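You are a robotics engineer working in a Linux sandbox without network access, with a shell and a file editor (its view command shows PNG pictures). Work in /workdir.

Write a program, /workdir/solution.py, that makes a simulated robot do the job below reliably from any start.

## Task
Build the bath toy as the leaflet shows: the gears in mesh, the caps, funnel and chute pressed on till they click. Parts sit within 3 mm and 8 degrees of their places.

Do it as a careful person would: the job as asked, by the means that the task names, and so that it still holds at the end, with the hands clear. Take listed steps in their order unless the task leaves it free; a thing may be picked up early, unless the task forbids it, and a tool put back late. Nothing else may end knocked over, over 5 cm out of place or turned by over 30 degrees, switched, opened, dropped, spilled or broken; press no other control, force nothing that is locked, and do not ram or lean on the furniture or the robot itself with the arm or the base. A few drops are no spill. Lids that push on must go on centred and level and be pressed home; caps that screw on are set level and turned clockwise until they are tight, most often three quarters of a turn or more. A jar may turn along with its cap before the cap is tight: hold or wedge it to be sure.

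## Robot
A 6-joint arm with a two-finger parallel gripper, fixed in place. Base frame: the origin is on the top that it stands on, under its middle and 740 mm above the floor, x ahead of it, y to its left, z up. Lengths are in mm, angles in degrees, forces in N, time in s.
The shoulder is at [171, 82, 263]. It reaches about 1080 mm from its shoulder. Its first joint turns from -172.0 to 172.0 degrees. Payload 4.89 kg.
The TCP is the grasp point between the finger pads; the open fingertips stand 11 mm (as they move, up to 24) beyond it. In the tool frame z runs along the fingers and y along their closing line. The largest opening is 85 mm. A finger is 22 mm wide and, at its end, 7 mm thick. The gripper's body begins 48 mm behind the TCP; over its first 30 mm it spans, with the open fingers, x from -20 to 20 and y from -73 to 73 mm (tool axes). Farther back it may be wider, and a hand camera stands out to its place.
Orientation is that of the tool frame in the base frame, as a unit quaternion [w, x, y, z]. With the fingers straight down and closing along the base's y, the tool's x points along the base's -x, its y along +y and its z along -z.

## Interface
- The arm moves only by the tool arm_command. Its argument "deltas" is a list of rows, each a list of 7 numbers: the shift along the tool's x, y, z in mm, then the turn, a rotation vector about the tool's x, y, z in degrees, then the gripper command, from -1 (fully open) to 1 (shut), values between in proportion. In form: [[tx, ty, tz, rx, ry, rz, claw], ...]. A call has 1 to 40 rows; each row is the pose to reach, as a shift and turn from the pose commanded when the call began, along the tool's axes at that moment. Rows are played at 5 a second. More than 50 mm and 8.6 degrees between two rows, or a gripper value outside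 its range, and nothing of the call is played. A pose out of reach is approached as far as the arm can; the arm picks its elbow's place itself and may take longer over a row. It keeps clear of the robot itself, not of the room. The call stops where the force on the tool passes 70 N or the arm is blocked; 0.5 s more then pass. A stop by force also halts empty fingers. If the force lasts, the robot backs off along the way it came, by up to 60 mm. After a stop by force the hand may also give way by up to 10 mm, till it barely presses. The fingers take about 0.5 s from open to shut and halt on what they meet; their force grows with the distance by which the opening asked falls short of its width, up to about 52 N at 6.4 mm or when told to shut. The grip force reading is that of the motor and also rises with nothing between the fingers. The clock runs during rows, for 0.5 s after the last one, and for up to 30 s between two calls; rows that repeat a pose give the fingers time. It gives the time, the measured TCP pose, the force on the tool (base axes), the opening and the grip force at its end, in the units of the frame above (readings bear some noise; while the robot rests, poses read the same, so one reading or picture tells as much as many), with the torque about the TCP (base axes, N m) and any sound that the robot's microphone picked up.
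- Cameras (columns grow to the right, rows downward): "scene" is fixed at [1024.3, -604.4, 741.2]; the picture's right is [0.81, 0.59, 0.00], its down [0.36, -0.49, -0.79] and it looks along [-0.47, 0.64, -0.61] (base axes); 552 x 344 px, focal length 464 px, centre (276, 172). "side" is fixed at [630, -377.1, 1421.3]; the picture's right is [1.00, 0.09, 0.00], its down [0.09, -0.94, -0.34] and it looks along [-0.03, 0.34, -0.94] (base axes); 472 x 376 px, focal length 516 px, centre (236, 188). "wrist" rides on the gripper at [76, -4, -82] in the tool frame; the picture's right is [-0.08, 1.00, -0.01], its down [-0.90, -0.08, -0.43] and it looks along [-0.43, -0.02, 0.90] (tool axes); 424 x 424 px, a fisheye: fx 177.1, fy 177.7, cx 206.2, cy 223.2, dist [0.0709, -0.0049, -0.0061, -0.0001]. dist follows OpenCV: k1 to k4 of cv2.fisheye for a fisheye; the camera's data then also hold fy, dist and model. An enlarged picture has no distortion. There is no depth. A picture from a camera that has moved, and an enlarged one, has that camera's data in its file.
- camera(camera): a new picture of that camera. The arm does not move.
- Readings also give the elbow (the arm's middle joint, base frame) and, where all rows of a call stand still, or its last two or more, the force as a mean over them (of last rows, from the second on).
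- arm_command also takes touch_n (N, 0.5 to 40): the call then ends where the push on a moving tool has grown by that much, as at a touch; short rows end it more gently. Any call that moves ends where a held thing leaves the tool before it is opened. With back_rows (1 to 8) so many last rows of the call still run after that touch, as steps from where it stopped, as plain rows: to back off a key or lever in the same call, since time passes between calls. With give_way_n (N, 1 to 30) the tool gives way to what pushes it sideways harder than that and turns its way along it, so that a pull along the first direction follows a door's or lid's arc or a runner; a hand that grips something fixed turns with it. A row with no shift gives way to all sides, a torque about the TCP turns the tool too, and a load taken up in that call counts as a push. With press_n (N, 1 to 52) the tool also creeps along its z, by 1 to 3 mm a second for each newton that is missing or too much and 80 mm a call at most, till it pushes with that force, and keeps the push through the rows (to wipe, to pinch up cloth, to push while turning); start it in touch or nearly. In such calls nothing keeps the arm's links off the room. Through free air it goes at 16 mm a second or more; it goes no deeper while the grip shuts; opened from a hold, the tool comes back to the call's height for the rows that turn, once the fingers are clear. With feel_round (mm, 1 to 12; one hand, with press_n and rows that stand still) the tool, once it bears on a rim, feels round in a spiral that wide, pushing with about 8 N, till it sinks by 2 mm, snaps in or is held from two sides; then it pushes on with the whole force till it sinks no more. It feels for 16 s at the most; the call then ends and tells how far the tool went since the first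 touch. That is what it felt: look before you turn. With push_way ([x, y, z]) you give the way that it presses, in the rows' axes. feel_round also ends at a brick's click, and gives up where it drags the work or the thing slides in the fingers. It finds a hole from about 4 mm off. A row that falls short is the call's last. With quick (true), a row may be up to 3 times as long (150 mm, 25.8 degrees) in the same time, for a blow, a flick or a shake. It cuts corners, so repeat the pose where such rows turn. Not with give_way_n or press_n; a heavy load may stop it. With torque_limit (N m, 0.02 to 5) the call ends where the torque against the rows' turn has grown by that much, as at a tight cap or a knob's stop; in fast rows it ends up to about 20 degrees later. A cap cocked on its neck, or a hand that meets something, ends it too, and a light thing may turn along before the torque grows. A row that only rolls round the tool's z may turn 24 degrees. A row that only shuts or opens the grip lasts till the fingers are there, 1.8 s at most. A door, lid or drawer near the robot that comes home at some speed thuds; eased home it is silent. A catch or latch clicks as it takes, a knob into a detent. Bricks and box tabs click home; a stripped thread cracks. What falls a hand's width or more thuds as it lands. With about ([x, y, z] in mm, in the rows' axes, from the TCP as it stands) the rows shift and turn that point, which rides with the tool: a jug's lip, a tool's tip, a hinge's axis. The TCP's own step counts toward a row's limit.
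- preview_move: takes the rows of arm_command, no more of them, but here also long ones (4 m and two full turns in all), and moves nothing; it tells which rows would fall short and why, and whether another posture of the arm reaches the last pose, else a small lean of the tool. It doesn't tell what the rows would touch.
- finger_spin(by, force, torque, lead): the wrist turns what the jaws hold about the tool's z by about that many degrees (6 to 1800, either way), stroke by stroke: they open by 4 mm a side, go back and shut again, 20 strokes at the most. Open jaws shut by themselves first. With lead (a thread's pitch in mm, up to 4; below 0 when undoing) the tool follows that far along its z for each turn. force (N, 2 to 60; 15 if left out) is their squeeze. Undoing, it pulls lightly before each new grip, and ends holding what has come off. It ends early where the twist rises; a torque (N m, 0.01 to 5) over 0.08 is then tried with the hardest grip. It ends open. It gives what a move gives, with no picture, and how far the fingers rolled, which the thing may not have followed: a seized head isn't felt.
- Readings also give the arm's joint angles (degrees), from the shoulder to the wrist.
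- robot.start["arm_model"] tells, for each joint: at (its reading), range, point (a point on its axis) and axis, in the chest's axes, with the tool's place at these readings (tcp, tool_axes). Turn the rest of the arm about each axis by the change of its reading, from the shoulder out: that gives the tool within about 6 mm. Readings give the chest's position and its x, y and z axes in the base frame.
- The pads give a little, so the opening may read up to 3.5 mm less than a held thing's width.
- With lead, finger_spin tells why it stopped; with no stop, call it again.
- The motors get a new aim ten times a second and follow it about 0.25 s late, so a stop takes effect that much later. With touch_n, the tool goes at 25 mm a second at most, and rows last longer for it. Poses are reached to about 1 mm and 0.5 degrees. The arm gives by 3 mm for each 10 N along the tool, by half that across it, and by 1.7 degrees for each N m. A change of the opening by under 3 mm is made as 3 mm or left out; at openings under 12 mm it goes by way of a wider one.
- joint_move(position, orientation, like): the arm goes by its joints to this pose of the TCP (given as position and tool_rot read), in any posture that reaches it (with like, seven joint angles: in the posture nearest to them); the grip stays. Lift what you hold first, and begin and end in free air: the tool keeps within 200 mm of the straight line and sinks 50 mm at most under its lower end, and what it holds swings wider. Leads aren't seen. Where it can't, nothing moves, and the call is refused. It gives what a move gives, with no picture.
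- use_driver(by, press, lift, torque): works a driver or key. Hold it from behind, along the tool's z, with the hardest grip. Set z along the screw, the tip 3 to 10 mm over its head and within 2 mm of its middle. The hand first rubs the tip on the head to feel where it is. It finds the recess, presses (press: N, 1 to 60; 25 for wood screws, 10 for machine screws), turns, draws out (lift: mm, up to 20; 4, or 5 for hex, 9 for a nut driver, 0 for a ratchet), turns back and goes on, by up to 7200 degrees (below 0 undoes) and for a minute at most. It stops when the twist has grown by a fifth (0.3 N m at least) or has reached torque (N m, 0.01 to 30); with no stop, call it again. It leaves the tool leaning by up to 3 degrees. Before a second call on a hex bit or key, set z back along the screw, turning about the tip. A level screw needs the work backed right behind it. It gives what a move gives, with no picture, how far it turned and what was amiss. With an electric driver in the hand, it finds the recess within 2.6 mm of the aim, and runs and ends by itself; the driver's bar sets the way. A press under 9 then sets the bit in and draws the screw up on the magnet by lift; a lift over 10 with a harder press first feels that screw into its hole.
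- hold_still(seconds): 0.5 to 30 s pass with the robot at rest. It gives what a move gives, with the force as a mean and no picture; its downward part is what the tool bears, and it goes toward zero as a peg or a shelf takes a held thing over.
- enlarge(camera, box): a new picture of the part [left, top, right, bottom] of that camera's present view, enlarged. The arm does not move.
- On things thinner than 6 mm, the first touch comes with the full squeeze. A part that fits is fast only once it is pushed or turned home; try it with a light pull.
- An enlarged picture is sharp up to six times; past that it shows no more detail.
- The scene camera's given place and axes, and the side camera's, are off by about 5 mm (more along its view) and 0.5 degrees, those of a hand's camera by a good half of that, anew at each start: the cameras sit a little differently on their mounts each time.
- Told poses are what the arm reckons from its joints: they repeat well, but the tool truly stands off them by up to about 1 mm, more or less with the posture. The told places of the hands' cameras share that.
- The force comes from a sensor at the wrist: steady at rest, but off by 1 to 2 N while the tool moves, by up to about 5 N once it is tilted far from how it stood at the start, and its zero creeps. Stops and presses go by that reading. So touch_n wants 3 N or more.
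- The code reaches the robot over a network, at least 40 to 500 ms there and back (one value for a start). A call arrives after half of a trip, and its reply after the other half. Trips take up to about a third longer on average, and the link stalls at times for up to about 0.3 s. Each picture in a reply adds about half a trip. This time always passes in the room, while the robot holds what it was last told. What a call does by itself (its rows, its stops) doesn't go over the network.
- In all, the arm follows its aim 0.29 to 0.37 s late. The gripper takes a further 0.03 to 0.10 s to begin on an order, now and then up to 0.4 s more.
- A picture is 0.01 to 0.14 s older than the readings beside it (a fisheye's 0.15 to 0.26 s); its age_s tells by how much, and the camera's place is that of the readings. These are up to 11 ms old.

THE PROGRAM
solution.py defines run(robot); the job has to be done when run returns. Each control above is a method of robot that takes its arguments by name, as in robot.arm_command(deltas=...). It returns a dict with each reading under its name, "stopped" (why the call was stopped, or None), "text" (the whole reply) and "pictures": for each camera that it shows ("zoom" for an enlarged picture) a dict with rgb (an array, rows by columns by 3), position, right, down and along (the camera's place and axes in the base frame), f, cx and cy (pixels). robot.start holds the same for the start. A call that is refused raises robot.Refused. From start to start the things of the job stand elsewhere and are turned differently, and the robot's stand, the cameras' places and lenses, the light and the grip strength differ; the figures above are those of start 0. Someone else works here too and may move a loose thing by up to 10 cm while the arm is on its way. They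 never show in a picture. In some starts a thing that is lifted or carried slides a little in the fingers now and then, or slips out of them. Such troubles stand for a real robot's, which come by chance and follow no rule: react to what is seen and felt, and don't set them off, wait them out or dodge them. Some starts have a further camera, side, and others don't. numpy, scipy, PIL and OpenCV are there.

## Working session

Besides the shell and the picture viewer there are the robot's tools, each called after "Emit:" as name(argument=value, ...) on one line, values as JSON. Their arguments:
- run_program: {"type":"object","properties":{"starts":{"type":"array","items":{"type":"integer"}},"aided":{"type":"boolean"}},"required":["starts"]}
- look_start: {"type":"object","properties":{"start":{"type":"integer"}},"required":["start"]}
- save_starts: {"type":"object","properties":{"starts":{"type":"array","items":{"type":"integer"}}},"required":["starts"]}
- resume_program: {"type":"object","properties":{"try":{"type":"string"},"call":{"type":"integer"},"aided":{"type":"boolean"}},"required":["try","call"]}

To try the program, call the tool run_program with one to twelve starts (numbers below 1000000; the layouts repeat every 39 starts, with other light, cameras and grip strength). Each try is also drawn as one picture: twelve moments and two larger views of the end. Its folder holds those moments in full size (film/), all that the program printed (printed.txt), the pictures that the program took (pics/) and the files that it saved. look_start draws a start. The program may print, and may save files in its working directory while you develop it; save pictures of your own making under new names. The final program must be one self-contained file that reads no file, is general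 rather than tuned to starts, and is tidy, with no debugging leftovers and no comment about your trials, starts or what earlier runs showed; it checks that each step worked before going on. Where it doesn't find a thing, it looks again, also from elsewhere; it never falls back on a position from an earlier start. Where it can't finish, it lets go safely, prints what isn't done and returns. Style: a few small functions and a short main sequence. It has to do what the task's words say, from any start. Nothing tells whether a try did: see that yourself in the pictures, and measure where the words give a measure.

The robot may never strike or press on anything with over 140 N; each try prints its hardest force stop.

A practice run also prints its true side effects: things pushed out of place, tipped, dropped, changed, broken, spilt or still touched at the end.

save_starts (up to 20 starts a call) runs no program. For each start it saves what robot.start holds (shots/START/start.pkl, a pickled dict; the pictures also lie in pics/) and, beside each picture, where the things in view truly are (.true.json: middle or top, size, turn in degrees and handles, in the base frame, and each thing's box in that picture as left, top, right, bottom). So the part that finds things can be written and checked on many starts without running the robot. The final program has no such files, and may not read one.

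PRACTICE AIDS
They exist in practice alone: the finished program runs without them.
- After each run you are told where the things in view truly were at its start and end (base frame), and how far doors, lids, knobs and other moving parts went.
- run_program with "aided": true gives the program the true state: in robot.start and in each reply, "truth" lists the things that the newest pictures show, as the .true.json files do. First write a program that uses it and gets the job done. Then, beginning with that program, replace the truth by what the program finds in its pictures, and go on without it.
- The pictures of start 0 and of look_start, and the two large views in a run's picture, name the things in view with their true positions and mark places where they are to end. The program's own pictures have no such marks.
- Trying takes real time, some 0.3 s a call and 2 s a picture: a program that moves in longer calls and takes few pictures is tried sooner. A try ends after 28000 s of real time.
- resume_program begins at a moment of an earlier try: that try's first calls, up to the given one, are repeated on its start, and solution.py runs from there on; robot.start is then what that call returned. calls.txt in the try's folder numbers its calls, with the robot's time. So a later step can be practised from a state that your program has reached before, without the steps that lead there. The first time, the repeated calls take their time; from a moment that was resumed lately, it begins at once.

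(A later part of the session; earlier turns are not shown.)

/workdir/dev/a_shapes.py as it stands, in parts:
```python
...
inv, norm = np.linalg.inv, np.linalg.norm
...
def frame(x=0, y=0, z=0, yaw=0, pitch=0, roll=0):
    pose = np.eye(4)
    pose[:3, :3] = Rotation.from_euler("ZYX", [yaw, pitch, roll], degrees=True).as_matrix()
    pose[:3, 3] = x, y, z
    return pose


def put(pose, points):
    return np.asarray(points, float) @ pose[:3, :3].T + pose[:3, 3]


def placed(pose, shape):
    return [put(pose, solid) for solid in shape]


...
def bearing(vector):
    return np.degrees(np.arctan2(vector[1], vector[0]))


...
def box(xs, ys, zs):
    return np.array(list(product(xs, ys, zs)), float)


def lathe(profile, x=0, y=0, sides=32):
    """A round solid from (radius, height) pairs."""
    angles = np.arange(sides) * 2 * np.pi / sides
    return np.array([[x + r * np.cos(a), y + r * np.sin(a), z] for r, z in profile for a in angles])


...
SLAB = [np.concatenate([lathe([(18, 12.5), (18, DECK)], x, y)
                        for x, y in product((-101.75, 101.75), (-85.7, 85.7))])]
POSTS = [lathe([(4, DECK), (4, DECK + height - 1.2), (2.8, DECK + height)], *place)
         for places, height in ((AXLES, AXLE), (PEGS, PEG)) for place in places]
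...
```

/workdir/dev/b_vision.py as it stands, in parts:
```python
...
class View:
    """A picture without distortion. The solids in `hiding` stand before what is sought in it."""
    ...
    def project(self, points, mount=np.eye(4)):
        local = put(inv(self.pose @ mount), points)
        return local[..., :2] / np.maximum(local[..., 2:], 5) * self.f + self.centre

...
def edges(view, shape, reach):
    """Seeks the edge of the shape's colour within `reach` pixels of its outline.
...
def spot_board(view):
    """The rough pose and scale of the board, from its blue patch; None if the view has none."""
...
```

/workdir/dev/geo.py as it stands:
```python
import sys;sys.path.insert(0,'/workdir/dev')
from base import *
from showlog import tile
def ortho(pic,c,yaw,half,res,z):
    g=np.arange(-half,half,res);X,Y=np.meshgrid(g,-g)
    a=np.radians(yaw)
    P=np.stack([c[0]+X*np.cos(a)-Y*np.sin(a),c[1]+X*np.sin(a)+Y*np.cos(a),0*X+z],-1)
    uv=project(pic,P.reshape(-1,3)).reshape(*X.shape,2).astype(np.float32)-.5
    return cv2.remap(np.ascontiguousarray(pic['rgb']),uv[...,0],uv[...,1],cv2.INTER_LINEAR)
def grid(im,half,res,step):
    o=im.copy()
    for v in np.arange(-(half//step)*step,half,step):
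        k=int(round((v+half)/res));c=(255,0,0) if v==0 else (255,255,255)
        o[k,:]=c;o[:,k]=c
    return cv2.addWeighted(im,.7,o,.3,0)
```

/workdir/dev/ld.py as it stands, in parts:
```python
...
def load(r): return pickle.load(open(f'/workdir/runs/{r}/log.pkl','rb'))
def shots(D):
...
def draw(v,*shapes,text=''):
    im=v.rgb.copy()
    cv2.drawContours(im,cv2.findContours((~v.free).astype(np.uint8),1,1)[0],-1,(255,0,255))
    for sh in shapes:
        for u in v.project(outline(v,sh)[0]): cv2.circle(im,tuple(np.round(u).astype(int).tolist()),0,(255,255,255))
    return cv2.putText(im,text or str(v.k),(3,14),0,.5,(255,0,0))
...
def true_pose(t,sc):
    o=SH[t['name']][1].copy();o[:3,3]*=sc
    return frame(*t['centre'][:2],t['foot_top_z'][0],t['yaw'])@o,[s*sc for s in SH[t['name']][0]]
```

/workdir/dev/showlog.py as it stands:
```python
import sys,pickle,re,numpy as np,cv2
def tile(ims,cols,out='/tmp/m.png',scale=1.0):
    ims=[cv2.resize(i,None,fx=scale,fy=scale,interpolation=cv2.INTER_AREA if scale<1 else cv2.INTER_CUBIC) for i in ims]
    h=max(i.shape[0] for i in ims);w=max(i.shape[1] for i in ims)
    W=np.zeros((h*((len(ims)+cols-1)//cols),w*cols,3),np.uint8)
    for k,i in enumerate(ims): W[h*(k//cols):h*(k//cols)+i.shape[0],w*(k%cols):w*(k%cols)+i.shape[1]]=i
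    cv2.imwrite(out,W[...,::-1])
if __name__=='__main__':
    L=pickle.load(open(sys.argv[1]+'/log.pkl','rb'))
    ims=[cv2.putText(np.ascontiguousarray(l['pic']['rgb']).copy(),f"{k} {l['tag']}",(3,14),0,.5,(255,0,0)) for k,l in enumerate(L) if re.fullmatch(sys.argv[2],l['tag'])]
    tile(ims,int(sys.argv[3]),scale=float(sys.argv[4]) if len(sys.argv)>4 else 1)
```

```bash
cd /workdir && cat dev/c_arm.py dev/e4.py dev/z_wrap.py dev/ld.py
```

```text
# ---------------------------------------------------------------- the robot

ROBOT_STAND = [box((-120, 150), (-215, 130), (72, 100)), lathe([(112, -15), (112, 72)], sides=16),
               lathe([(76, 100), (62, 330)], 60, 0, sides=16), lathe([(32, 100), (32, 900)], -85, -165, sides=8)]


def fingertip(gap):
    """How far the fingertips stand beyond the TCP at that opening."""
    return np.sqrt(57 ** 2 - (gap / 2 - 5) ** 2) - 32.5


def hand_shape(gap):
    """Pads, fingers, knuckles and links of both sides, and the palm, in the tool frame."""
    y, z = gap / 2, fingertip(gap)
    side = [box((-11, 11), (y, y + 7), (z - 38, z)), box((-11, 11), (y + 7, y + 14), (z - 42, z - 6)),
            np.r_[box((-19, 19), (y, y + 12), (z - 42,)), box((-14, 14), (y + 33,), (z - 50,)),
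                  box((-20, 20), (5, 62 + y / 4), (-80,))]]
    return side + [s * [1, -1, 1] for s in side] + [box((-38, 38), (-40, 40), (-80, -63))]


def hand_balls(gap, lens):
    """Balls that fill the hand and its camera, in the tool frame."""
    y, z = gap / 2, fingertip(gap)
    side = [(x, y + 3.5, z - 3.5 - up, 3.5) for x in (-7.5, -2.5, 2.5, 7.5) for up in range(0, 36, 5)]
    side += [(x, y + 10.5, z - 10 - up, 3.5) for x in (-7.5, -2.5, 2.5, 7.5) for up in range(0, 31, 5)]
    side += [(x, *place, 10) for x in (-10, 0, 10) for place in
             ((y + 9, z - 47), (y + 22, z - 52), (35 + 0.6 * y, -50), (52 + y / 4, -70), (50 + y / 4, -90))]
    body = [(0, 0, -up, 40) for up in range(85, 210, 20)] + [(-40, 0, -75, 26), (-40, 0, -105, 26)]
    return np.r_[side, np.array(side) * [1, -1, 1, 1], body, [(*(lens + [5, 0, -11]), 25)]]


class Arm:
    """Kinematics, plain moves, the grip and the hand camera."""

    def __init__(self, robot):
        self.robot, self.reading, self.claw, self.sounds = robot, robot.start, -1.0, ""
        self.model = {key: np.array(value, float) for key, value in robot.start["arm_model"].items()}
        self.lens = robot.start["pictures"]["wrist"]
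        self.camera = inv(self.pose) @ camera_pose(self.lens)
        self.mount = np.eye(4)  # from the camera's told pose to its true one

    @property
    def pose(self):
        pose = frame(*self.reading["position"])
        pose[:3, :3] = Rotation.from_quat(np.roll(self.reading["tool_rot"], -1)).as_matrix()
        return pose

    @property
    def gap(self):
        return self.reading["finger_gap"]

    def chain(self, angles):
        """The joints' places and axes, and the tool's pose."""
        model, moved, places, axes = self.model, frame(*self.reading["chest position"]), [], []
        for point, axis, angle in zip(model["point"], model["axis"], np.radians(angles - model["at"])):
            places.append(put(moved, point))
            axes.append(moved[:3, :3] @ axis)
            turn = moved[:3, :3] @ cv2.Rodrigues(axis * angle)[0]
            moved[:3] = np.c_[turn, places[-1] - turn @ point]
        moved[:3] = np.c_[moved[:3, :3] @ model["tool_axes"].T, put(moved, model["tcp"])]
        return np.array(places), np.array(axes), moved

    def solve(self, pose):
        """The joint angles, elbow up, for a pose; None if it is out of easy reach."""
        outward = bearing(put(pose, [0, 0, -240]) - self.model["point"][0]) - 20
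        angles = np.array([outward, 30, 0, 105, 135, 90, wrap(outward - bearing(pose[:, 1]) + 90)])
        for _ in range(16):
            places, axes, tool = self.chain(angles)
            miss = np.r_[pose[:3, 3] - tool[:3, 3], 300 * cv2.Rodrigues(pose[:3, :3] @ tool[:3, :3].T)[0][:, 0]]
            if norm(miss) < 0.3:
                angles[6] = wrap(angles[6])
                low, high = self.model["range"].T + [[4, 4, 0, 12, 4, 195, 6], [-4, -4, 0, -2, -4, -15, -6]]
                return angles if np.all((low <= angles) & (angles <= high)) else None
            slopes = np.c_[np.cross(axes, tool[:3, 3] - places), 300 * axes]
            step = np.degrees(slopes @ np.linalg.solve(slopes.T @ slopes + np.eye(6), miss))
            angles = angles + step / max(1, abs(step).max() / 25)
        return None

    def balls(self, angles, gap, load=()):
        """Balls that fill the elbow, the forearm, the wrist, the hand and its load (points in the tool frame)."""
        places, axes, tool = self.chain(angles)
        bends = [places[3] + 135 * axes[3], *places[3:6], put(tool, [0, 0, -242])]
        links = np.concatenate([np.linspace(a, b, int(norm(b - a) / 40) + 2) for a, b in zip(bends, bends[1:])])
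        hand = np.r_[hand_balls(gap, self.camera[:3, 3]), np.c_[np.reshape(load, (-1, 3)), np.zeros(len(load))]]
        return np.r_[np.c_[links, np.full(len(links), 58)], np.c_[put(tool, hand[:, :3]), hand[:, 3]]]

    def rows(self, poses):
        here = inv(self.pose)
        return [np.r_[(here @ pose)[:3, 3], turn_of(here @ pose), self.claw].tolist() for pose in poses]

    def reaches(self, poses):
        reply = self.robot.preview_move(deltas=self.rows(poses))
        print("preview", reply["text"])
        return True

    def play(self, poses, **options):
        """Goes through the poses; tells whether it got to the end."""
        for first in range(0, len(poses), 20):
            self.reading = self.robot.arm_command(deltas=self.rows(poses[first:first + 20]), **options)
            self.sounds += str(self.reading.get("heard", ""))
            if self.reading["stopped"]:
                return False
        return True

    def line(self, goal, step=25, **options):
        """Goes straight to the goal, `step` mm a row."""
        here = self.pose
        way = inv(here) @ goal
        count = int(max(norm(way[:3, 3]) / step, norm(turn_of(way)) / 6)) + 1
        return self.play([here @ share(way, (k + 1) / count) for k in range(count)], **options)

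    def rise(self, height, step=15):
        return self.line(frame(z=height) @ self.pose, step)

    def settle(self, goal, point=(0, 0, 20), within=0.5):
        """Corrects the pose till that point of the tool is where the goal puts it."""
        for _ in range(4):
            miss = put(goal, point) - put(self.pose, point)
            askew = norm(turn_of(inv(self.pose) @ goal)) > 0.7
            if norm(miss * [1, 1, 0.5]) < within and not askew:
                return
            self.line(goal if askew else frame(*miss) @ self.pose, 10)

    def jaws(self, gap):
        self.claw = float(np.clip(1 - gap / 42.5, -1, 1))
        self.play([self.pose] * 3)

    def zoom(self, point, radius, hiding=()):
        """A view from the hand camera of the ball round that point."""
        lens, local = self.lens, put(inv(self.pose @ self.camera), point)
        sides = np.arctan2(local[:2], local[2])[:, None] + np.arctan(radius / norm(local)) * np.linspace(-1, 1, 5)
        window = np.stack(np.meshgrid(*np.tan(np.clip(sides, -0.85, 0.85))), -1)
        slope = norm(window, axis=2, keepdims=True) + 1e-9
        bent = np.arctan(slope) * (1 + lens["dist"][0] * np.arctan(slope) ** 2)
        pixels = window / slope * bent * lens["f"] + [lens["cx"], lens["cy"]]
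        part = [pixels[:, 0, 0].max(), pixels[0, :, 1].max(), pixels[:, -1, 0].min(), pixels[-1, :, 1].min()]
        self.robot.hold_still(seconds=0.5)
        reply = self.robot.enlarge(camera="wrist", box=[round(v) for v in part])
        hand = [solid + 2 * np.sign(solid - solid.mean(0)) for solid in hand_shape(self.gap)]
        return View(reply["pictures"]["zoom"], self.mount, placed(self.pose, hand) + list(hiding))


class Bench:
    """What is known of the table: the board, the leaflet and the parts."""

    def __init__(self, board, scale):
        self.board, self.scale = board, scale
        self.leaflet, self.built, self.loose = [], [], []

    def on_board(self, shape):
        return placed(self.board, [solid * self.scale for solid in shape])

    def obstacles(self, more=()):
        room = [box((-2000, 2000), (-2000, 2000), (-100, 0)), box((-2000, 2000), (485, 900), (0, 2000)), box((770, 1200), (-2000, 2000), (0, 2000))]
        return Obstacles(placed(self.board, room) + ROBOT_STAND + self.on_board(SLAB + POSTS)
                         + self.leaflet + self.built + list(more))


def raised(arm, angles, height):
    """A posture like this one with the TCP at least that high, drawn toward the middle of the reach."""
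    pose = arm.chain(angles)[2]
    if pose[2, 3] >= height:
        return angles
    outward = pose[:2, 3] - arm.model["point"][0, :2]
    for part in (0, 0.1, 0.2, 0.35, 0.5):
        result = arm.solve(frame(*outward * part * (550 / norm(outward) - 1), height - pose[2, 3]) @ pose)
        if result is not None and abs(result[6] - angles[6]) < 90:
            return result
    return angles


def route(arm, obstacles, goal, load=()):
    """The lowest clear way to the goal, as a list of poses; None if there is none."""
    start, end = np.array(arm.reading["joint angles"]), arm.solve(goal)
    if end is None:
        return None
    room = min([25] + [obstacles.clearance(arm.balls(q, arm.gap, load)) - 2 for q in (start, end)])
    for height in (0, 110, 150, 200, 260, 320, 390):
        corners, postures = [start, raised(arm, start, height), raised(arm, end, height), end], []
        for a, b in zip(corners, corners[1:]):
            probes = [arm.chain(q)[2] for q in np.linspace(a, b, 9)]
            pace = max(max(norm(p[:3, 3] - q[:3, 3]) / 40, norm(turn_of(inv(p) @ q)) / 6.5) for p, q in zip(probes, probes[1:]))
            postures += list(np.linspace(a, b, int(8 * pace + 1.99))[1:])
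        halfway = [(a + b) / 2 for a, b in zip([start] + postures, postures)]
        if all(obstacles.clearance(arm.balls(q, arm.gap, load)) > room for q in postures + halfway):
            return [arm.chain(q)[2] for q in postures]
    return None


def travel(arm, obstacles, goal, load=()):
    way = route(arm, obstacles, goal, load)
    if way is None:
        raise Trouble("no clear way")
    if not arm.play(way):
        raise Trouble("stopped on the way: " + arm.reading["stopped"])


def go_look(arm, obstacles, point, distance, yaw=None, slant=10, pitch=0):
    """Brings the camera to that distance from the point, as near to the wished direction as it can."""
    yaw = bearing(arm.pose[:, 1]) - 90 if yaw is None else yaw
    options = product((0, 25, -25, 50, -50, 80, -80, 115, -115, 150, -150, 180), (0, 12, -12, 24, -24), (0, -15, 15, -30), (0, 70, 150))
    for turn, aside, lean, back in sorted(options, key=lambda o: abs(o[0]) / 4 + abs(o[1]) + 1.5 * abs(o[2]) + o[3] / 3):
        if not -16 < slant + aside < 36:
            continue
        pose = frame(*point, yaw + turn, pitch + lean) @ DOWN
        sight = put(frame(pitch=-slant - aside), [0, 0, distance + back])
        pose = pose @ frame(*(-sight - arm.camera[:3, 3]))
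        angles = arm.solve(pose)
        if angles is not None and obstacles.clearance(arm.balls(angles, arm.gap)) > 22:
            way = route(arm, obstacles, pose)
            if way is not None:
                if not arm.play(way):
                    raise Trouble("stopped on the way: " + arm.reading["stopped"])
                print("    # look", np.round(point), turn, aside, lean, back)
                return
    raise Trouble("no place to look from")


def run(robot):
    import pickle, time
    arm = Arm(robot)
    fixed = [View(p) for name, p in robot.start["pictures"].items() if name != "wrist"]
    bench = Bench(*spot_board(fixed[0]))
    bench.leaflet, q = spot_leaflet(fixed, bench.board)
    views = []
    out = bearing(bench.board[:, 3])
    for k, (turn, aside, distance, slant, pitch) in enumerate(((0, 0, 360, 15, 0), (-140, 70, 230, -5, 0), (-140, -60, 190, 25, 0), (-50, -70, 230, -5, -12), (-50, 60, 190, 25, 0), (40, 70, 230, -5, 0), (40, -60, 190, 25, 12), (130, -70, 230, -5, 0), (130, 60, 190, 25, 0))):
        middle = put(bench.board, [-25, 0, 30])
        go_look(arm, bench.obstacles(), put(frame(*middle, out + turn), [0, aside, 0]), distance, out + turn, slant, pitch)
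        robot.tag = 'cal'
        views.append(arm.zoom(middle, 170 if k == 0 else 105))
        if k == 0:
            bench.board, bench.scale = spot_board(views[0])
        if k in (0, 4, 8):
            shapes = [[s * bench.scale for s in shape] for shape in (SLAB, POSTS)]
            bench.board, sc, mount = refine(shapes, bench.board, views, [10, 10, 10, 5, 0, 0, .05, 3, 3, 4, .4, .4, .4])
            bench.scale *= sc
            print('cal', bench.board[:3, 3].round(2), bearing(bench.board[:, 0]).round(2), round(bench.scale, 4), mount[:3, 3].round(2), turn_of(mount).round(2))
    arm.mount = mount
    for v in views:
        v.pose = v.pose @ mount
    print(np.round([agreement(v, bench.on_board(POSTS)) for v in views],2))
    robot.extra.update(board=bench.board, scale=bench.scale, mount=mount, leaflet=bench.leaflet)
    for x, y in ((0, 130), (-320, 130), (-320, -170), (0, -170), (320, -170), (320, 130)):
        p = put(bench.board, [x, y, 0])
        try:
            go_look(arm, bench.obstacles(), p, 400, bearing(p), 10, 5)
        except Trouble as e:
            print('TROUBLE', e); continue
        robot.tag = 'survey'
        arm.zoom(p, 210)
        if x == 0 and y > 0:
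            robot.tag = 'leaf'
            arm.zoom(bench.leaflet[0].mean(0), 240)
    things = robot.start['truth']
    things = things['things'] if isinstance(things, dict) else things
    robot.extra['things'] = things
    for t in sorted(things, key=lambda t: bearing(put(inv(bench.board), t['centre']))):
        if t['name'] == 'leaflet': continue
        try:
            go_look(arm, bench.obstacles(), t['centre'], 215)
        except Trouble as e:
            print('TROUBLE', e); continue
        robot.tag = 'wide ' + t['name']
        if t['name'] == 'hub cap': arm.zoom(t['centre'], 125)
        robot.tag = 'near ' + t['name']
        arm.zoom(t['centre'], t['size'][0] / 2 + 18)


import pickle as _pickle, time as _time, sys as _sys, io as _io, builtins as _b
_run = run
_KN={'stopped','text','t','position','tool_rot','wrist_force','wrist_torque','finger_gap','grasp_force','joint angles','elbow',"joints allow a turn about the tool's z of",'chest position','chest axes','pictures','mean force','truth'}
class _Proxy:
    def __init__(s, robot, out):
        s.robot, s.start, s.Refused, s.log, s.tag, s.extra, s.out = robot, robot.start, robot.Refused, [], '', {}, out
    def __getattr__(s, name):
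        def f(**kw):
            st=[];fr=_sys._getframe(1)
            while fr and fr.f_code.co_name!='run': st.append(fr.f_code.co_name);fr=fr.f_back
            try: r = getattr(s.robot, name)(**kw)
            except s.Refused as e:
                s.out.write(f'REFUSED {name} {e}\n');s.log.append(dict(name=name,kw=kw,r=None,err=str(e),tag=s.tag,stack=st));raise
            s.log.append(dict(name=name, kw=kw, r=r, tag=s.tag, stack=st))
            if name=='arm_command' or r.get('heard'):
                s.out.write(f"    #{len(s.log)} t{r['t']} {'<'.join(st[:3])} n{len(kw.get('deltas',[]))} { {k:v for k,v in kw.items() if k!='deltas'} or ''} p{r['position']} f{r['wrist_force']} g{r['finger_gap']} {(r['stopped'] or '')[:70]} { {k:v for k,v in r.items() if k not in _KN and not k.startswith('stopped')} or ''}\n")
            elif name=='enlarge': s.out.write(f"    #{len(s.log)} pic {'<'.join(st[1:3])}\n")
            return r
        return f
def run(robot):
    global print
    out=_io.StringIO();p = _Proxy(robot,out);t=_time.process_time()
    print=lambda *a,**k:_b.print(*a,file=out)
    try: _run(p)
    finally:
        _pickle.dump(dict(start=robot.start, log=p.log, **p.extra), open('log.pkl', 'wb'))
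        open('trace.txt','w').write(out.getvalue())
        _b.print('\n'.join(l[:150] for l in out.getvalue().splitlines() if l.startswith(('TROUBLE','REFUSED','Not done','The bath')))[-900:],'cpu',round(_time.process_time()-t))
import sys,pickle,time,glob;sys.path.insert(0,'/workdir/dev')
from showlog import tile
exec(''.join(open(f).read() for f in sorted(glob.glob('/workdir/dev/[a-y]_*.py'))))
np.set_printoptions(suppress=True,precision=2,linewidth=200)
def load(r): return pickle.load(open(f'/workdir/runs/{r}/log.pkl','rb'))
def shots(D):
    last=D['start']
    for k,c in enumerate(D['log']):
        r=c['r']
        if not r: continue
        if 'position' in r: last=r
        if 'zoom' in r['pictures']:
            a=Arm.__new__(Arm);a.reading=last
            hand=[s+2*np.sign(s-s.mean(0)) for s in hand_shape(a.gap)]
            v=View(r['pictures']['zoom'],D.get('mount',np.eye(4)),placed(a.pose,hand));v.rgb=np.ascontiguousarray(r['pictures']['zoom']['rgb']);v.tag=c['tag'];v.k=k+1;v.tool=a.pose;v.stack=c['stack'];v.gap=a.gap
            yield v
def draw(v,*shapes,text=''):
    im=v.rgb.copy()
    cv2.drawContours(im,cv2.findContours((~v.free).astype(np.uint8),1,1)[0],-1,(255,0,255))
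    for sh in shapes:
        for u in v.project(outline(v,sh)[0]): cv2.circle(im,tuple(np.round(u).astype(int).tolist()),0,(255,255,255))
    return cv2.putText(im,text or str(v.k),(3,14),0,.5,(255,0,0))
SH={'paddle wheel':(WHEEL,np.eye(4)),'large gear':(gear(16),np.eye(4)),'small gear':(gear(12),np.eye(4)),'hub cap':(CAP,np.eye(4)),'toy funnel':(FUNNEL,frame(0,-5.8)),'water chute':(CHUTE,frame(-5,-12,0,-14))}
def true_pose(t,sc):
    o=SH[t['name']][1].copy();o[:3,3]*=sc
    return frame(*t['centre'][:2],t['foot_top_z'][0],t['yaw'])@o,[s*sc for s in SH[t['name']][0]]
```

```bash
cd /workdir && ls runs/009_start8 && cat runs/009_start8/trace.txt | cut -c1-260 && cat runs/009_start8/printed.txt | tail -30
```

```text
calls.txt
film
film.png
log.pkl
pics
printed.txt
solution.py
trace.txt
    #1 t4.1 play<go_look n10  p[456.7, -300.6, 291.9] f[0.5, 0.1, -0.2] g85.3  
    # look [ 461. -312.   25.] 0 0 0 0
    #3 pic 
cal [ 423.54 -332.22   -4.42] 167.09 1.0141 [0.34 0.07 0.19] [ 0.7  -3.37 -0.01]
    #4 t10.3 play<go_look n20  p[363.9, -413.5, 183.5] f[0.9, 0.3, 0.0] g85.3  
    #5 t11.4 play<go_look n2  p[351.3, -422.7, 174.4] f[0.4, 0.4, 0.1] g85.3  
    # look [ 454. -408.   26.] 0 0 0 0
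    #7 pic 
    #8 t14.7 play<go_look n5  p[440.1, -284.2, 116.3] f[1.2, 0.0, -0.1] g85.3  
    # look [ 443. -278.   26.] 0 0 0 0
    #10 pic 
    #11 t19.5 play<go_look n14  p[389.7, -413.3, 192.2] f[0.8, 0.6, -0.3] g85.3  
    # look [ 378. -344.   26.] 0 0 0 0
    #13 pic 
    #14 t23.4 play<go_look n5  p[513.6, -336.8, 116.4] f[0.3, 0.7, -0.4] g85.3  
    # look [ 508. -333.   26.] 0 0 0 0
    #16 pic 
cal [ 426.62 -334.77  -59.48] 169.67 1.0925 [ 16.08 -20.84  42.27] [ 1.6  -0.9  -3.78]
    #17 t28.6 play<go_look n14  p[547.0, -254.2, 119.6] f[0.4, 0.5, -0.2] g85.3  
    # look [ 445. -270.  -29.] 0 0 0 0
    #19 pic 
    #20 t31.8 play<go_look n5  p[494.8, -364.9, 70.8] f[-0.6, -0.1, 2.4] g85.7 stopped in row 5: the force on the tool passed its limit at 82 N (the  {'stops so far': '1, the hardest at 82 N'}
 cpu 1
Traceback (most recent call last):
  File "solution.py", line 594, in run
    try: _run(p)
         ~~~~^^^
  File "solution.py", line 530, in run
    go_look(arm, bench.obstacles(), put(frame(*middle, out + turn), [0, aside, 0]), distance, out + turn, slant, pitch)
    ~~~~~~~^^^^^^^^^^^^^^^^^^^^^^^^^^^^^^^^^^^^^^^^^^^^^^^^^^^^^^^^^^^^^^^^^^^^^^^^^^^^^^^^^^^^^^^^^^^^^^^^^^^^^^^^^^^^
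  File "solution.py", line 514, in go_look
    raise Trouble("stopped on the way: " + arm.reading["stopped"])
<run_path>.Trouble: stopped on the way: stopped in row 5: the force on the tool passed its limit at 82 N (the readings are from after the stop); the commanded pose is now the measured one
```

```bash
cd /workdir && cat dev/showlog.py && cat > /tmp/t.py <<'E'
exec(open('/workdir/dev/ld.py').read())
D=load('009_start8')
vs=list(shots(D))
L=pickle.load(open('/workdir/dev/layouts.pkl','rb'))
print(L[8].keys() if isinstance(L[8],dict) else type(L[8]))
b,sc=spot_board(vs[0]);print(b[:3,3],bearing(b[:,0]),sc)
fixed=View(D['start']['pictures']['scene']);b0,s0=spot_board(fixed);print(b0[:3,3],bearing(b0[:,0]),s0)
tile([draw(v,placed(b,[s*sc for s in SLAB]),placed(b,[s*sc for s in POSTS])) for v in vs],3)
E
python3 /tmp/t.py; nproc; free -g
```

```text
import sys,pickle,re,numpy as np,cv2
def tile(ims,cols,out='/tmp/m.png',scale=1.0):
    ims=[cv2.resize(i,None,fx=scale,fy=scale,interpolation=cv2.INTER_AREA if scale<1 else cv2.INTER_CUBIC) for i in ims]
    h=max(i.shape[0] for i in ims);w=max(i.shape[1] for i in ims)
    W=np.zeros((h*((len(ims)+cols-1)//cols),w*cols,3),np.uint8)
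    for k,i in enumerate(ims): W[h*(k//cols):h*(k//cols)+i.shape[0],w*(k%cols):w*(k%cols)+i.shape[1]]=i
    cv2.imwrite(out,W[...,::-1])
if __name__=='__main__':
    L=pickle.load(open(sys.argv[1]+'/log.pkl','rb'))
    ims=[cv2.putText(np.ascontiguousarray(l['pic']['rgb']).copy(),f"{k} {l['tag']}",(3,14),0,.5,(255,0,0)) for k,l in enumerate(L) if re.fullmatch(sys.argv[2],l['tag'])]
    tile(ims,int(sys.argv[3]),scale=float(sys.argv[4]) if len(sys.argv)>4 else 1)
dict_keys(['B', 'sc', 'things'])
[ 443.51 -319.1    -5.  ] 167.70597789716882 1.0094167150064117
[ 436.73 -306.28   -5.  ] 167.8880165431204 1.083010852657584
2
               total        used        free      shared  buff/cache   available
Mem:               3           0           3           0           0           3
Swap:              0           0           0
```

View /tmp/m.png

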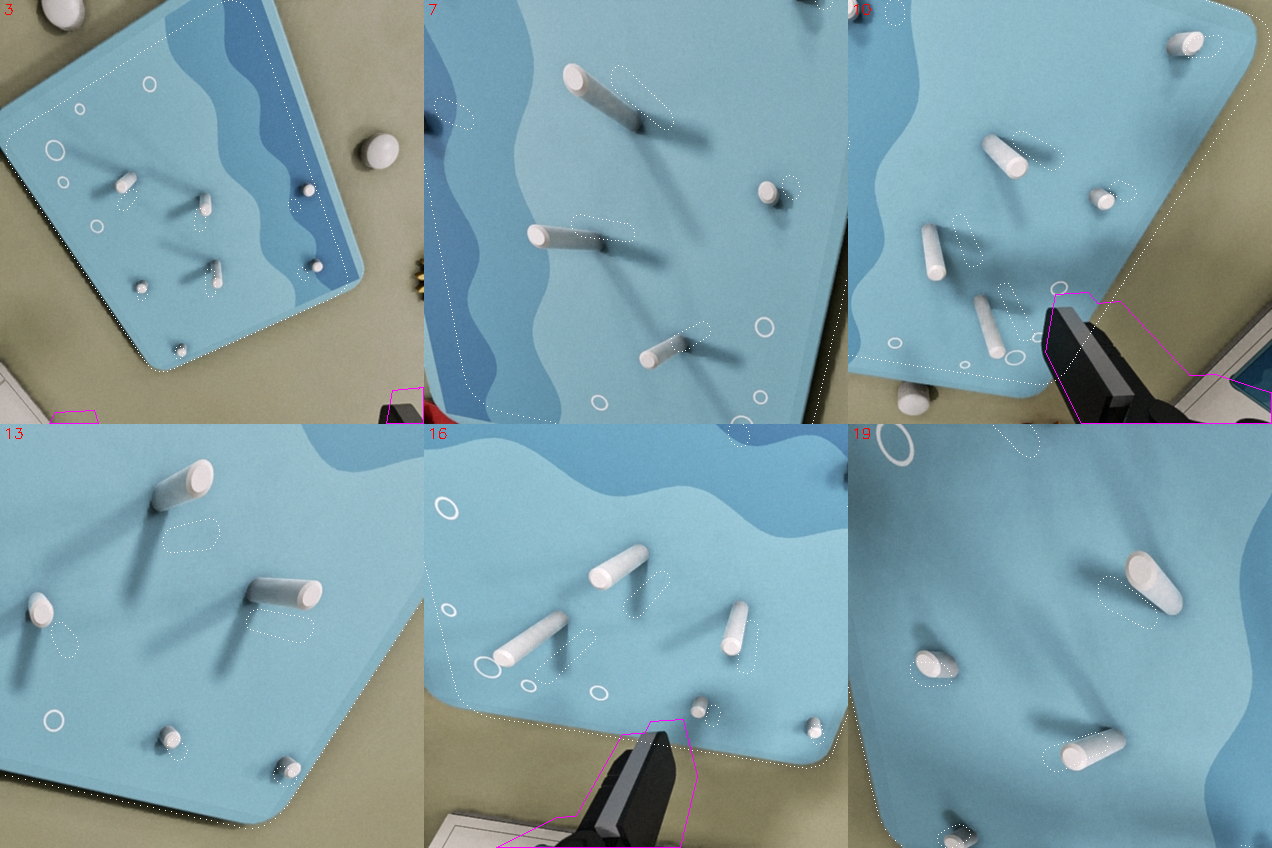

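```bash
cd /workdir && cat dev/gfit.py && cat > /tmp/t.py <<'E'
exec(open('/workdir/dev/ld.py').read())
ims=[]
for r in ['008_start0','008_start1','008_start18','008_start21','008_start24','009_start32','009_start19','009_start35','007_start28']:
    D=load(r)
    for v in shots(D):
        if v.tag=='near water chute':
            t=[t for t in D['things'] if t['name']=='water chute'][0]
            p,sh=true_pose(t,D['scale'])
            print(r,D['scale'],np.array(t['size'])/D['scale'],t['yaw'])
            ims.append(draw(v,placed(p,sh),text=r))
print(t)
tile(ims,3)
L=pickle.load(open('/workdir/dev/layouts.pkl','rb'))
import collections
print(collections.Counter(t['name'] for s in L for t in (L[s]['things'] if isinstance(L,dict) else s['things'])))
E
python3 /tmp/t.py
```

```text
import sys;sys.path.insert(0,'/workdir/dev')
from geo import *
from scipy.optimize import least_squares
from scipy.ndimage import map_coordinates, gaussian_filter1d
def T(x=0,y=0,z=0,yaw=0,rx=0,ry=0):
    M=np.eye(4);M[:3,:3]=Rot.from_euler('ZXY',[yaw,rx,ry],degrees=True).as_matrix();M[:3,3]=x,y,z;return M
def ap(M,P): return P@M[:3,:3].T+M[:3,3]
def prism(poly,z0,z1): return np.array([[x,y,z] for z in (z0,z1) for x,y in poly],float)
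def lathe(prof,c=(0,0),n=32):
    a=np.arange(n)*2*np.pi/n
    return np.concatenate([np.c_[c[0]+r*np.cos(a),c[1]+r*np.sin(a),0*a+z] for r,z in prof])
def box(x0,x1,y0,y1,z0,z1): return prism([(x0,y0),(x1,y0),(x1,y1),(x0,y1)],z0,z1)
class View:
    def __init__(s,pic):
        s.rgb=np.ascontiguousarray(pic['rgb']);s.M=np.eye(4);s.M[:3]=np.c_[pic['right'],pic['down'],pic['along'],pic['position']]
        s.f=pic['f'];s.c=np.array([pic['cx'],pic['cy']])-.5
        g=cv2.GaussianBlur(s.rgb.astype(np.float32),(0,0),.8)+8
        s.ch=g/g.sum(-1,keepdims=True)
    def pr(s,P,E=np.eye(4)):
        q=ap(np.linalg.inv(s.M@E),P);return q[:,:2]/q[:,2:]*s.f+s.c
def outline(uvs,step=5):
    out=[];o=0
    hulls=[cv2.convexHull(u.astype(np.float32),returnPoints=False)[:,0] for u in uvs]
    eq=[]
    for k,(u,h) in enumerate(zip(uvs,hulls)):
        h2=np.roll(h,-1);d=u[h2]-u[h];l=np.linalg.norm(d,axis=1);n=np.c_[d[:,1],-d[:,0]]/l[:,None]
        eq.append((n,(n*u[h]).sum(1)))
        cum=np.r_[0,np.cumsum(l)];s=np.arange(step/2,cum[-1],step);e=np.searchsorted(cum,s)-1;t=(s-cum[e])/l[e]
        out.append(np.c_[0*t+k,o+h[e],o+h2[e],t,u[h[e]]+t[:,None]*d[e],n[e]]);o+=len(u)
    out=np.concatenate(out);ok=np.ones(len(out),bool)
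    for n,c in eq: ok&=((out[:,4:6]+2*out[:,6:8])@n.T-c).max(1)>0
    out=out[ok]
    return out[:,1].astype(int),out[:,2].astype(int),out[:,3:4],out[:,4:6],out[:,6:8]
def measure(v,uv,n,reach):
    s=np.arange(-reach-2,reach+2.1,.5);P=uv[:,None]+s[None,:,None]*n[:,None]
    H,W=v.rgb.shape[:2];ok=((P>1)&(P<[W-2,H-2])).all((1,2))
    pr=cv2.remap(v.ch,P[...,0].astype(np.float32),P[...,1].astype(np.float32),cv2.INTER_CUBIC)
    br=cv2.remap(v.rgb,P[...,0].astype(np.float32),P[...,1].astype(np.float32),cv2.INTER_CUBIC).max(-1).min(1)
    if ok.sum()<3: return uv,ok&False
    c=np.median(pr[ok,0],0)
    d=np.linalg.norm(pr-c,axis=-1);g=gaussian_filter1d(d,1.5,axis=1,order=1)
    k=g[:,3:-3].argmax(1)+3;r=np.arange(len(k));a,b,cc=g[r,k-1],g[r,k],g[r,k+1]
    off=s[k]+.5*np.clip(.5*(a-cc)/(a-2*b+cc-1e-12),-1,1)
    return uv+off[:,None]*n,ok&(b>.35*np.median(b[ok]))&(br>35)
def gfit(model,par,free,views,reaches=(14,10,6,4,3,3),E=None,verbose=True):
    par=dict(par)
    def cam(p): return T(*[p[k] for k in ('ex','ey','ez','e1','e2','e3')]) if E is None else E
    for reach in reaches:
        obs=[]
        for vi,v in enumerate(views):
            for gi,g in enumerate(model(par)):
                i,j,t,uv,n=outline([v.pr(s,cam(par)) for s in g])
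                if len(i)==0: continue
                m,ok=measure(v,uv,n,reach)
                if ok.any(): obs.append((vi,gi,i[ok],j[ok],t[ok],m[ok],n[ok]))
        def res(x):
            p={**par,**dict(zip(free,x))};G=[np.concatenate(g) for g in model(p)];C=cam(p)
            return np.concatenate([((views[vi].pr(G[gi][i]*(1-t)+G[gi][j]*t,C)-m)*n).sum(1) for vi,gi,i,j,t,m,n in obs]+[.3*(x-x0)])
        x0=np.array([par[k] for k in free],float)
        s=least_squares(res,x0,loss='cauchy',f_scale=max(.5,reach/5),max_nfev=12)
        par.update(zip(free,s.x))
    if verbose: print('n',len(s.fun),'med',np.median(abs(s.fun)).round(3),'in',(abs(s.fun)<1).mean().round(2),{k:round(float(par[k]),2) for k in free})
    ims=[]
    for vi,v in enumerate(views):
        im=v.rgb.copy()
        for g in model(par):
            for u in outline([v.pr(s,cam(par)) for s in g],3)[3]: cv2.circle(im,tuple(np.round(u).astype(int).tolist()),0,(255,255,255))
        ims.append(im)
    return par,ims,cam(par)
008_start0 1.0033488588808137 [98.67 57.81 27.91] -107.0
008_start1 0.9663346548544383 [98.31 56.92 27.94] -53.0
008_start18 0.9346222040359236 [98.44 57.78 27.82] -26.0
008_start21 0.9626337712198157 [97.65 57.13 28.05] 162.0
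008_start24 0.9329236863774267 [97.54 57.88 27.87] -132.0
009_start32 1.0425768788542749 [98.79 57.55 27.82] -10.0
009_start19 1.0271869761285863 [98.33 57.44 28.23] 110.0
009_start35 1.0264691031966036 [98.4  57.48 28.25] 6.0
007_start28 1.0787107359417722 [97.34 57.48 27.81] 176.0
{'name': 'water chute', 'centre': [668.0, -265.0, 14.0], 'size': [105.0, 62.0, 30.0], 'yaw': 176.0, 'tilt': 0, 'foot_top_z': [-1.0, 29.0]}
Counter({'hub cap': 117, 'paddle wheel': 39, 'large gear': 39, 'small gear': 39, 'toy funnel': 39, 'water chute': 39, 'leaflet': 23})
```

View /tmp/m.png

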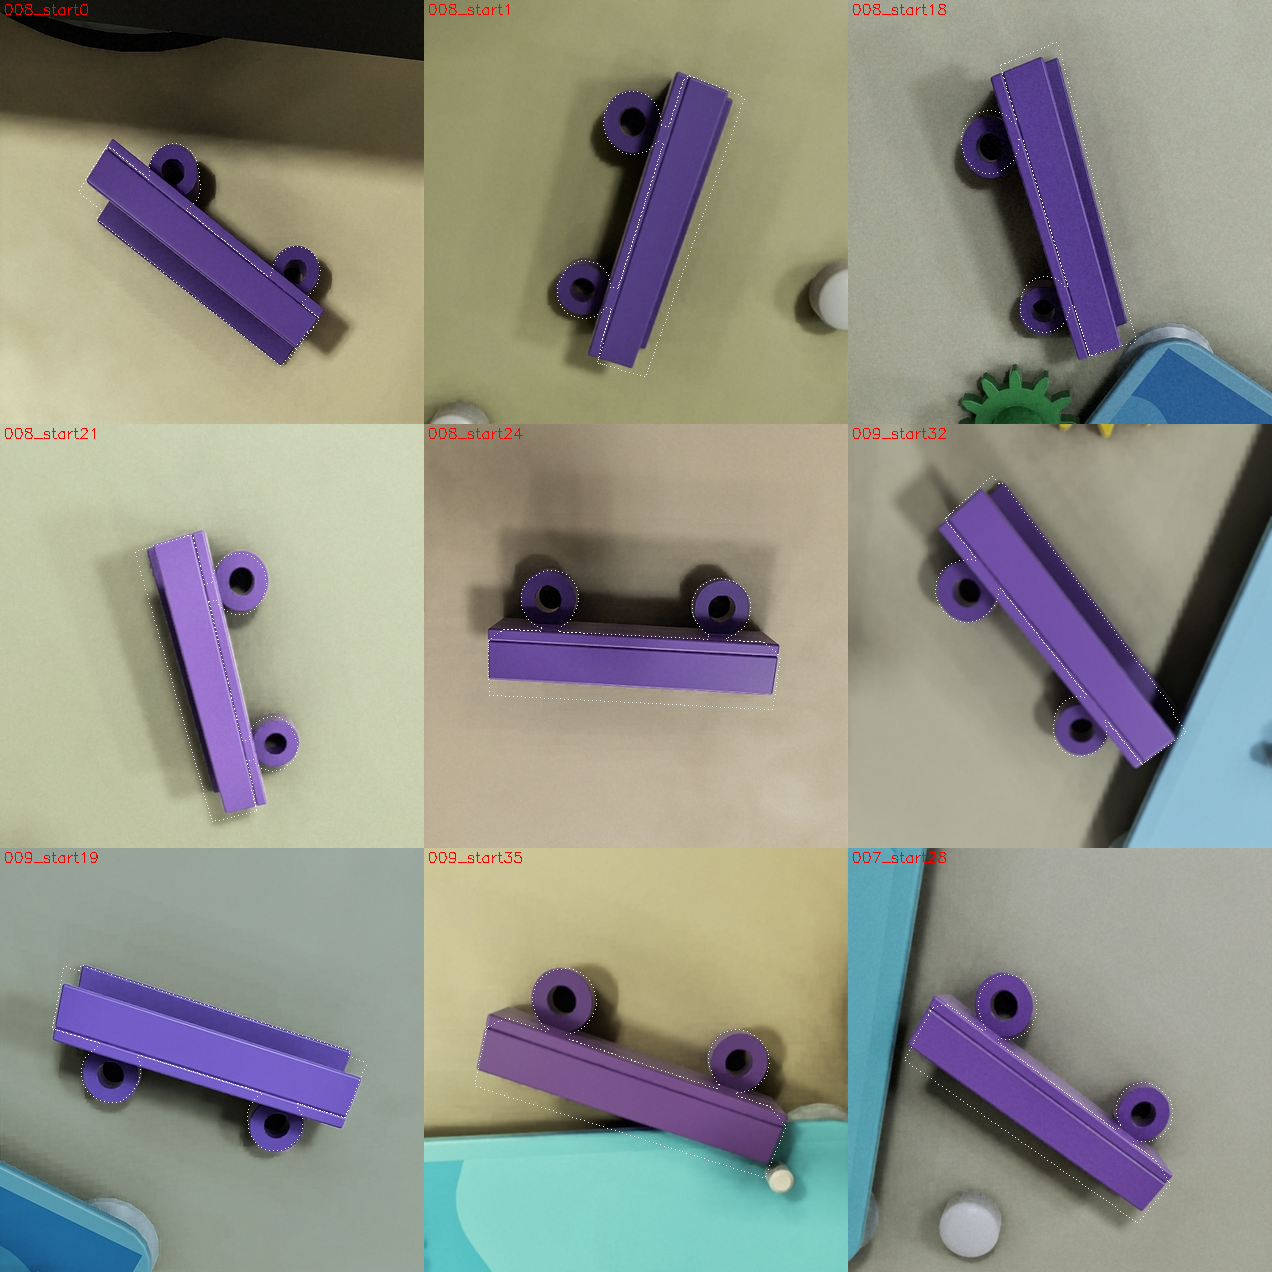

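```bash
cd /workdir && cat > /tmp/t.py <<'E'
exec(open('/workdir/dev/ld.py').read())
data=[]
for r in ['008_start0','008_start1','008_start18','008_start21','008_start24','009_start32','009_start19','009_start35','007_start28']:
    D=load(r)
    t=[t for t in D['things'] if t['name']=='water chute'][0]
    p,sh=true_pose(t,D['scale']);p[2,3]=D['board'][2,3]
    vs=[]
    for v in shots(D):
        u=v.project(np.concatenate(placed(p,sh)))
        if ((u>0)&(u<424)).all(1).mean()>0.6: vs.append(v)
    data.append([p,D['scale'],vs,r]);print(r,len(vs),D['board'][2,3],t['foot_top_z'])
def model(q):
    L,y0,yb,yt,h,tb,tt,a,er,eh,xo=q
    return [lathe([(er,0),(er,eh)],x) for x in (-a,a)]+[box((-L+xo,L+xo),(y0,y0+3),(0,h)),box((-L+xo,L+xo),(y0,yb),(0,tb)),box((-L+xo,L+xo),(y0,yt),(h-tt,h))]
q=np.array([48,10,30,25,28,3,3,30,9.5,12,0.])
def fixed_outline(v,p,sc,q,reach):
    sh=placed(p,[s*sc for s in model(q)])
    pts,n,px,st=edges(v,sh,reach)
    if not len(pts): return None
    ok=st>0.3*np.percentile(st,70)
    pts,n,px=pts[ok],n[ok],px[ok]
    V=np.concatenate(sh)
    # express pts as a blend of two nearest-colinear vertices
    W=np.zeros((len(pts),len(V)))
    for i,P in enumerate(pts):
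        d=norm(V-P,axis=1);S=d[:,None]+d[None]-norm(V[:,None]-V[None],axis=2)+1e-4*(d[:,None]+d[None])
        a,b=np.unravel_index(S.argmin(),S.shape);W[i,a]+=d[b]/(d[a]+d[b]+1e-9);W[i,b]+=d[a]/(d[a]+d[b]+1e-9)
    return W,n,px
for reach in (12,8,5,3,3):
    obs=[(k,v,fixed_outline(v,d[0],d[1],q,reach)) for k,d in enumerate(data) for v in d[2]]
    obs=[o for o in obs if o[2]]
    def res(x):
        V=np.concatenate(model(x[:11]));out=[0.1*(x[:11]-q)]
        for k,v,(W,n,px) in obs:
            e=x[11+3*k:14+3*k]
            out.append(((v.project(put(data[k][0]@frame(e[0],e[1],0,e[2]),W@V*data[k][1]))-px)*n).sum(1))
        return np.concatenate(out)
    s=least_squares(res,np.r_[q,np.zeros(3*len(data))],loss='cauchy',f_scale=reach/5,max_nfev=15)
    q=s.x[:11]
    for k,d in enumerate(data):
        e=s.x[11+3*k:14+3*k];d[0]=d[0]@frame(e[0],e[1],0,e[2])
    print(reach,q,np.median(abs(s.fun)))
tile([draw(v,placed(d[0],[s*d[1] for s in model(q)]),text=d[3]) for d in data for v in d[2] if v.tag=='near water chute'],3,scale=0.8)
E
python3 /tmp/t.py
```

```text
008_start0 2 -0.9612121271859966 [0.0, 28.0]
008_start1 7 -10.392397611578165 [-8.0, 18.0]
008_start18 6 -10.35451850445778 [-8.0, 18.0]
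008_start21 5 -11.126470981193622 [-9.0, 17.0]
008_start24 4 -4.292618103414589 [-3.0, 23.0]
009_start32 6 -4.526187457001638 [-4.0, 25.0]
009_start19 4 -1.943556734404245 [-2.0, 27.0]
009_start35 6 -7.177467379751839 [-7.0, 22.0]
007_start28 9 -0.7304728124725401 [-1.0, 29.0]
12 [47.73  8.41 30.12 25.16 28.05  3.77  1.87 30.17  9.19 12.82  0.01] 0.6804317686445944
8 [47.72  8.33 30.1  25.27 28.    3.93  1.71 30.09  9.26 12.86  0.03] 0.5641444476313262
5 [47.73  8.27 30.04 25.24 27.96  3.53  1.56 30.01  9.35 12.75  0.04] 0.5234292150613186
3 [47.77  8.22 29.97 25.24 27.92  2.89  1.32 29.94  9.45 12.63  0.07] 0.488373404134513
3 [47.77  8.18 29.9  25.17 27.95  2.81  1.37 29.94  9.5  12.56  0.07] 0.4756926973607373
```

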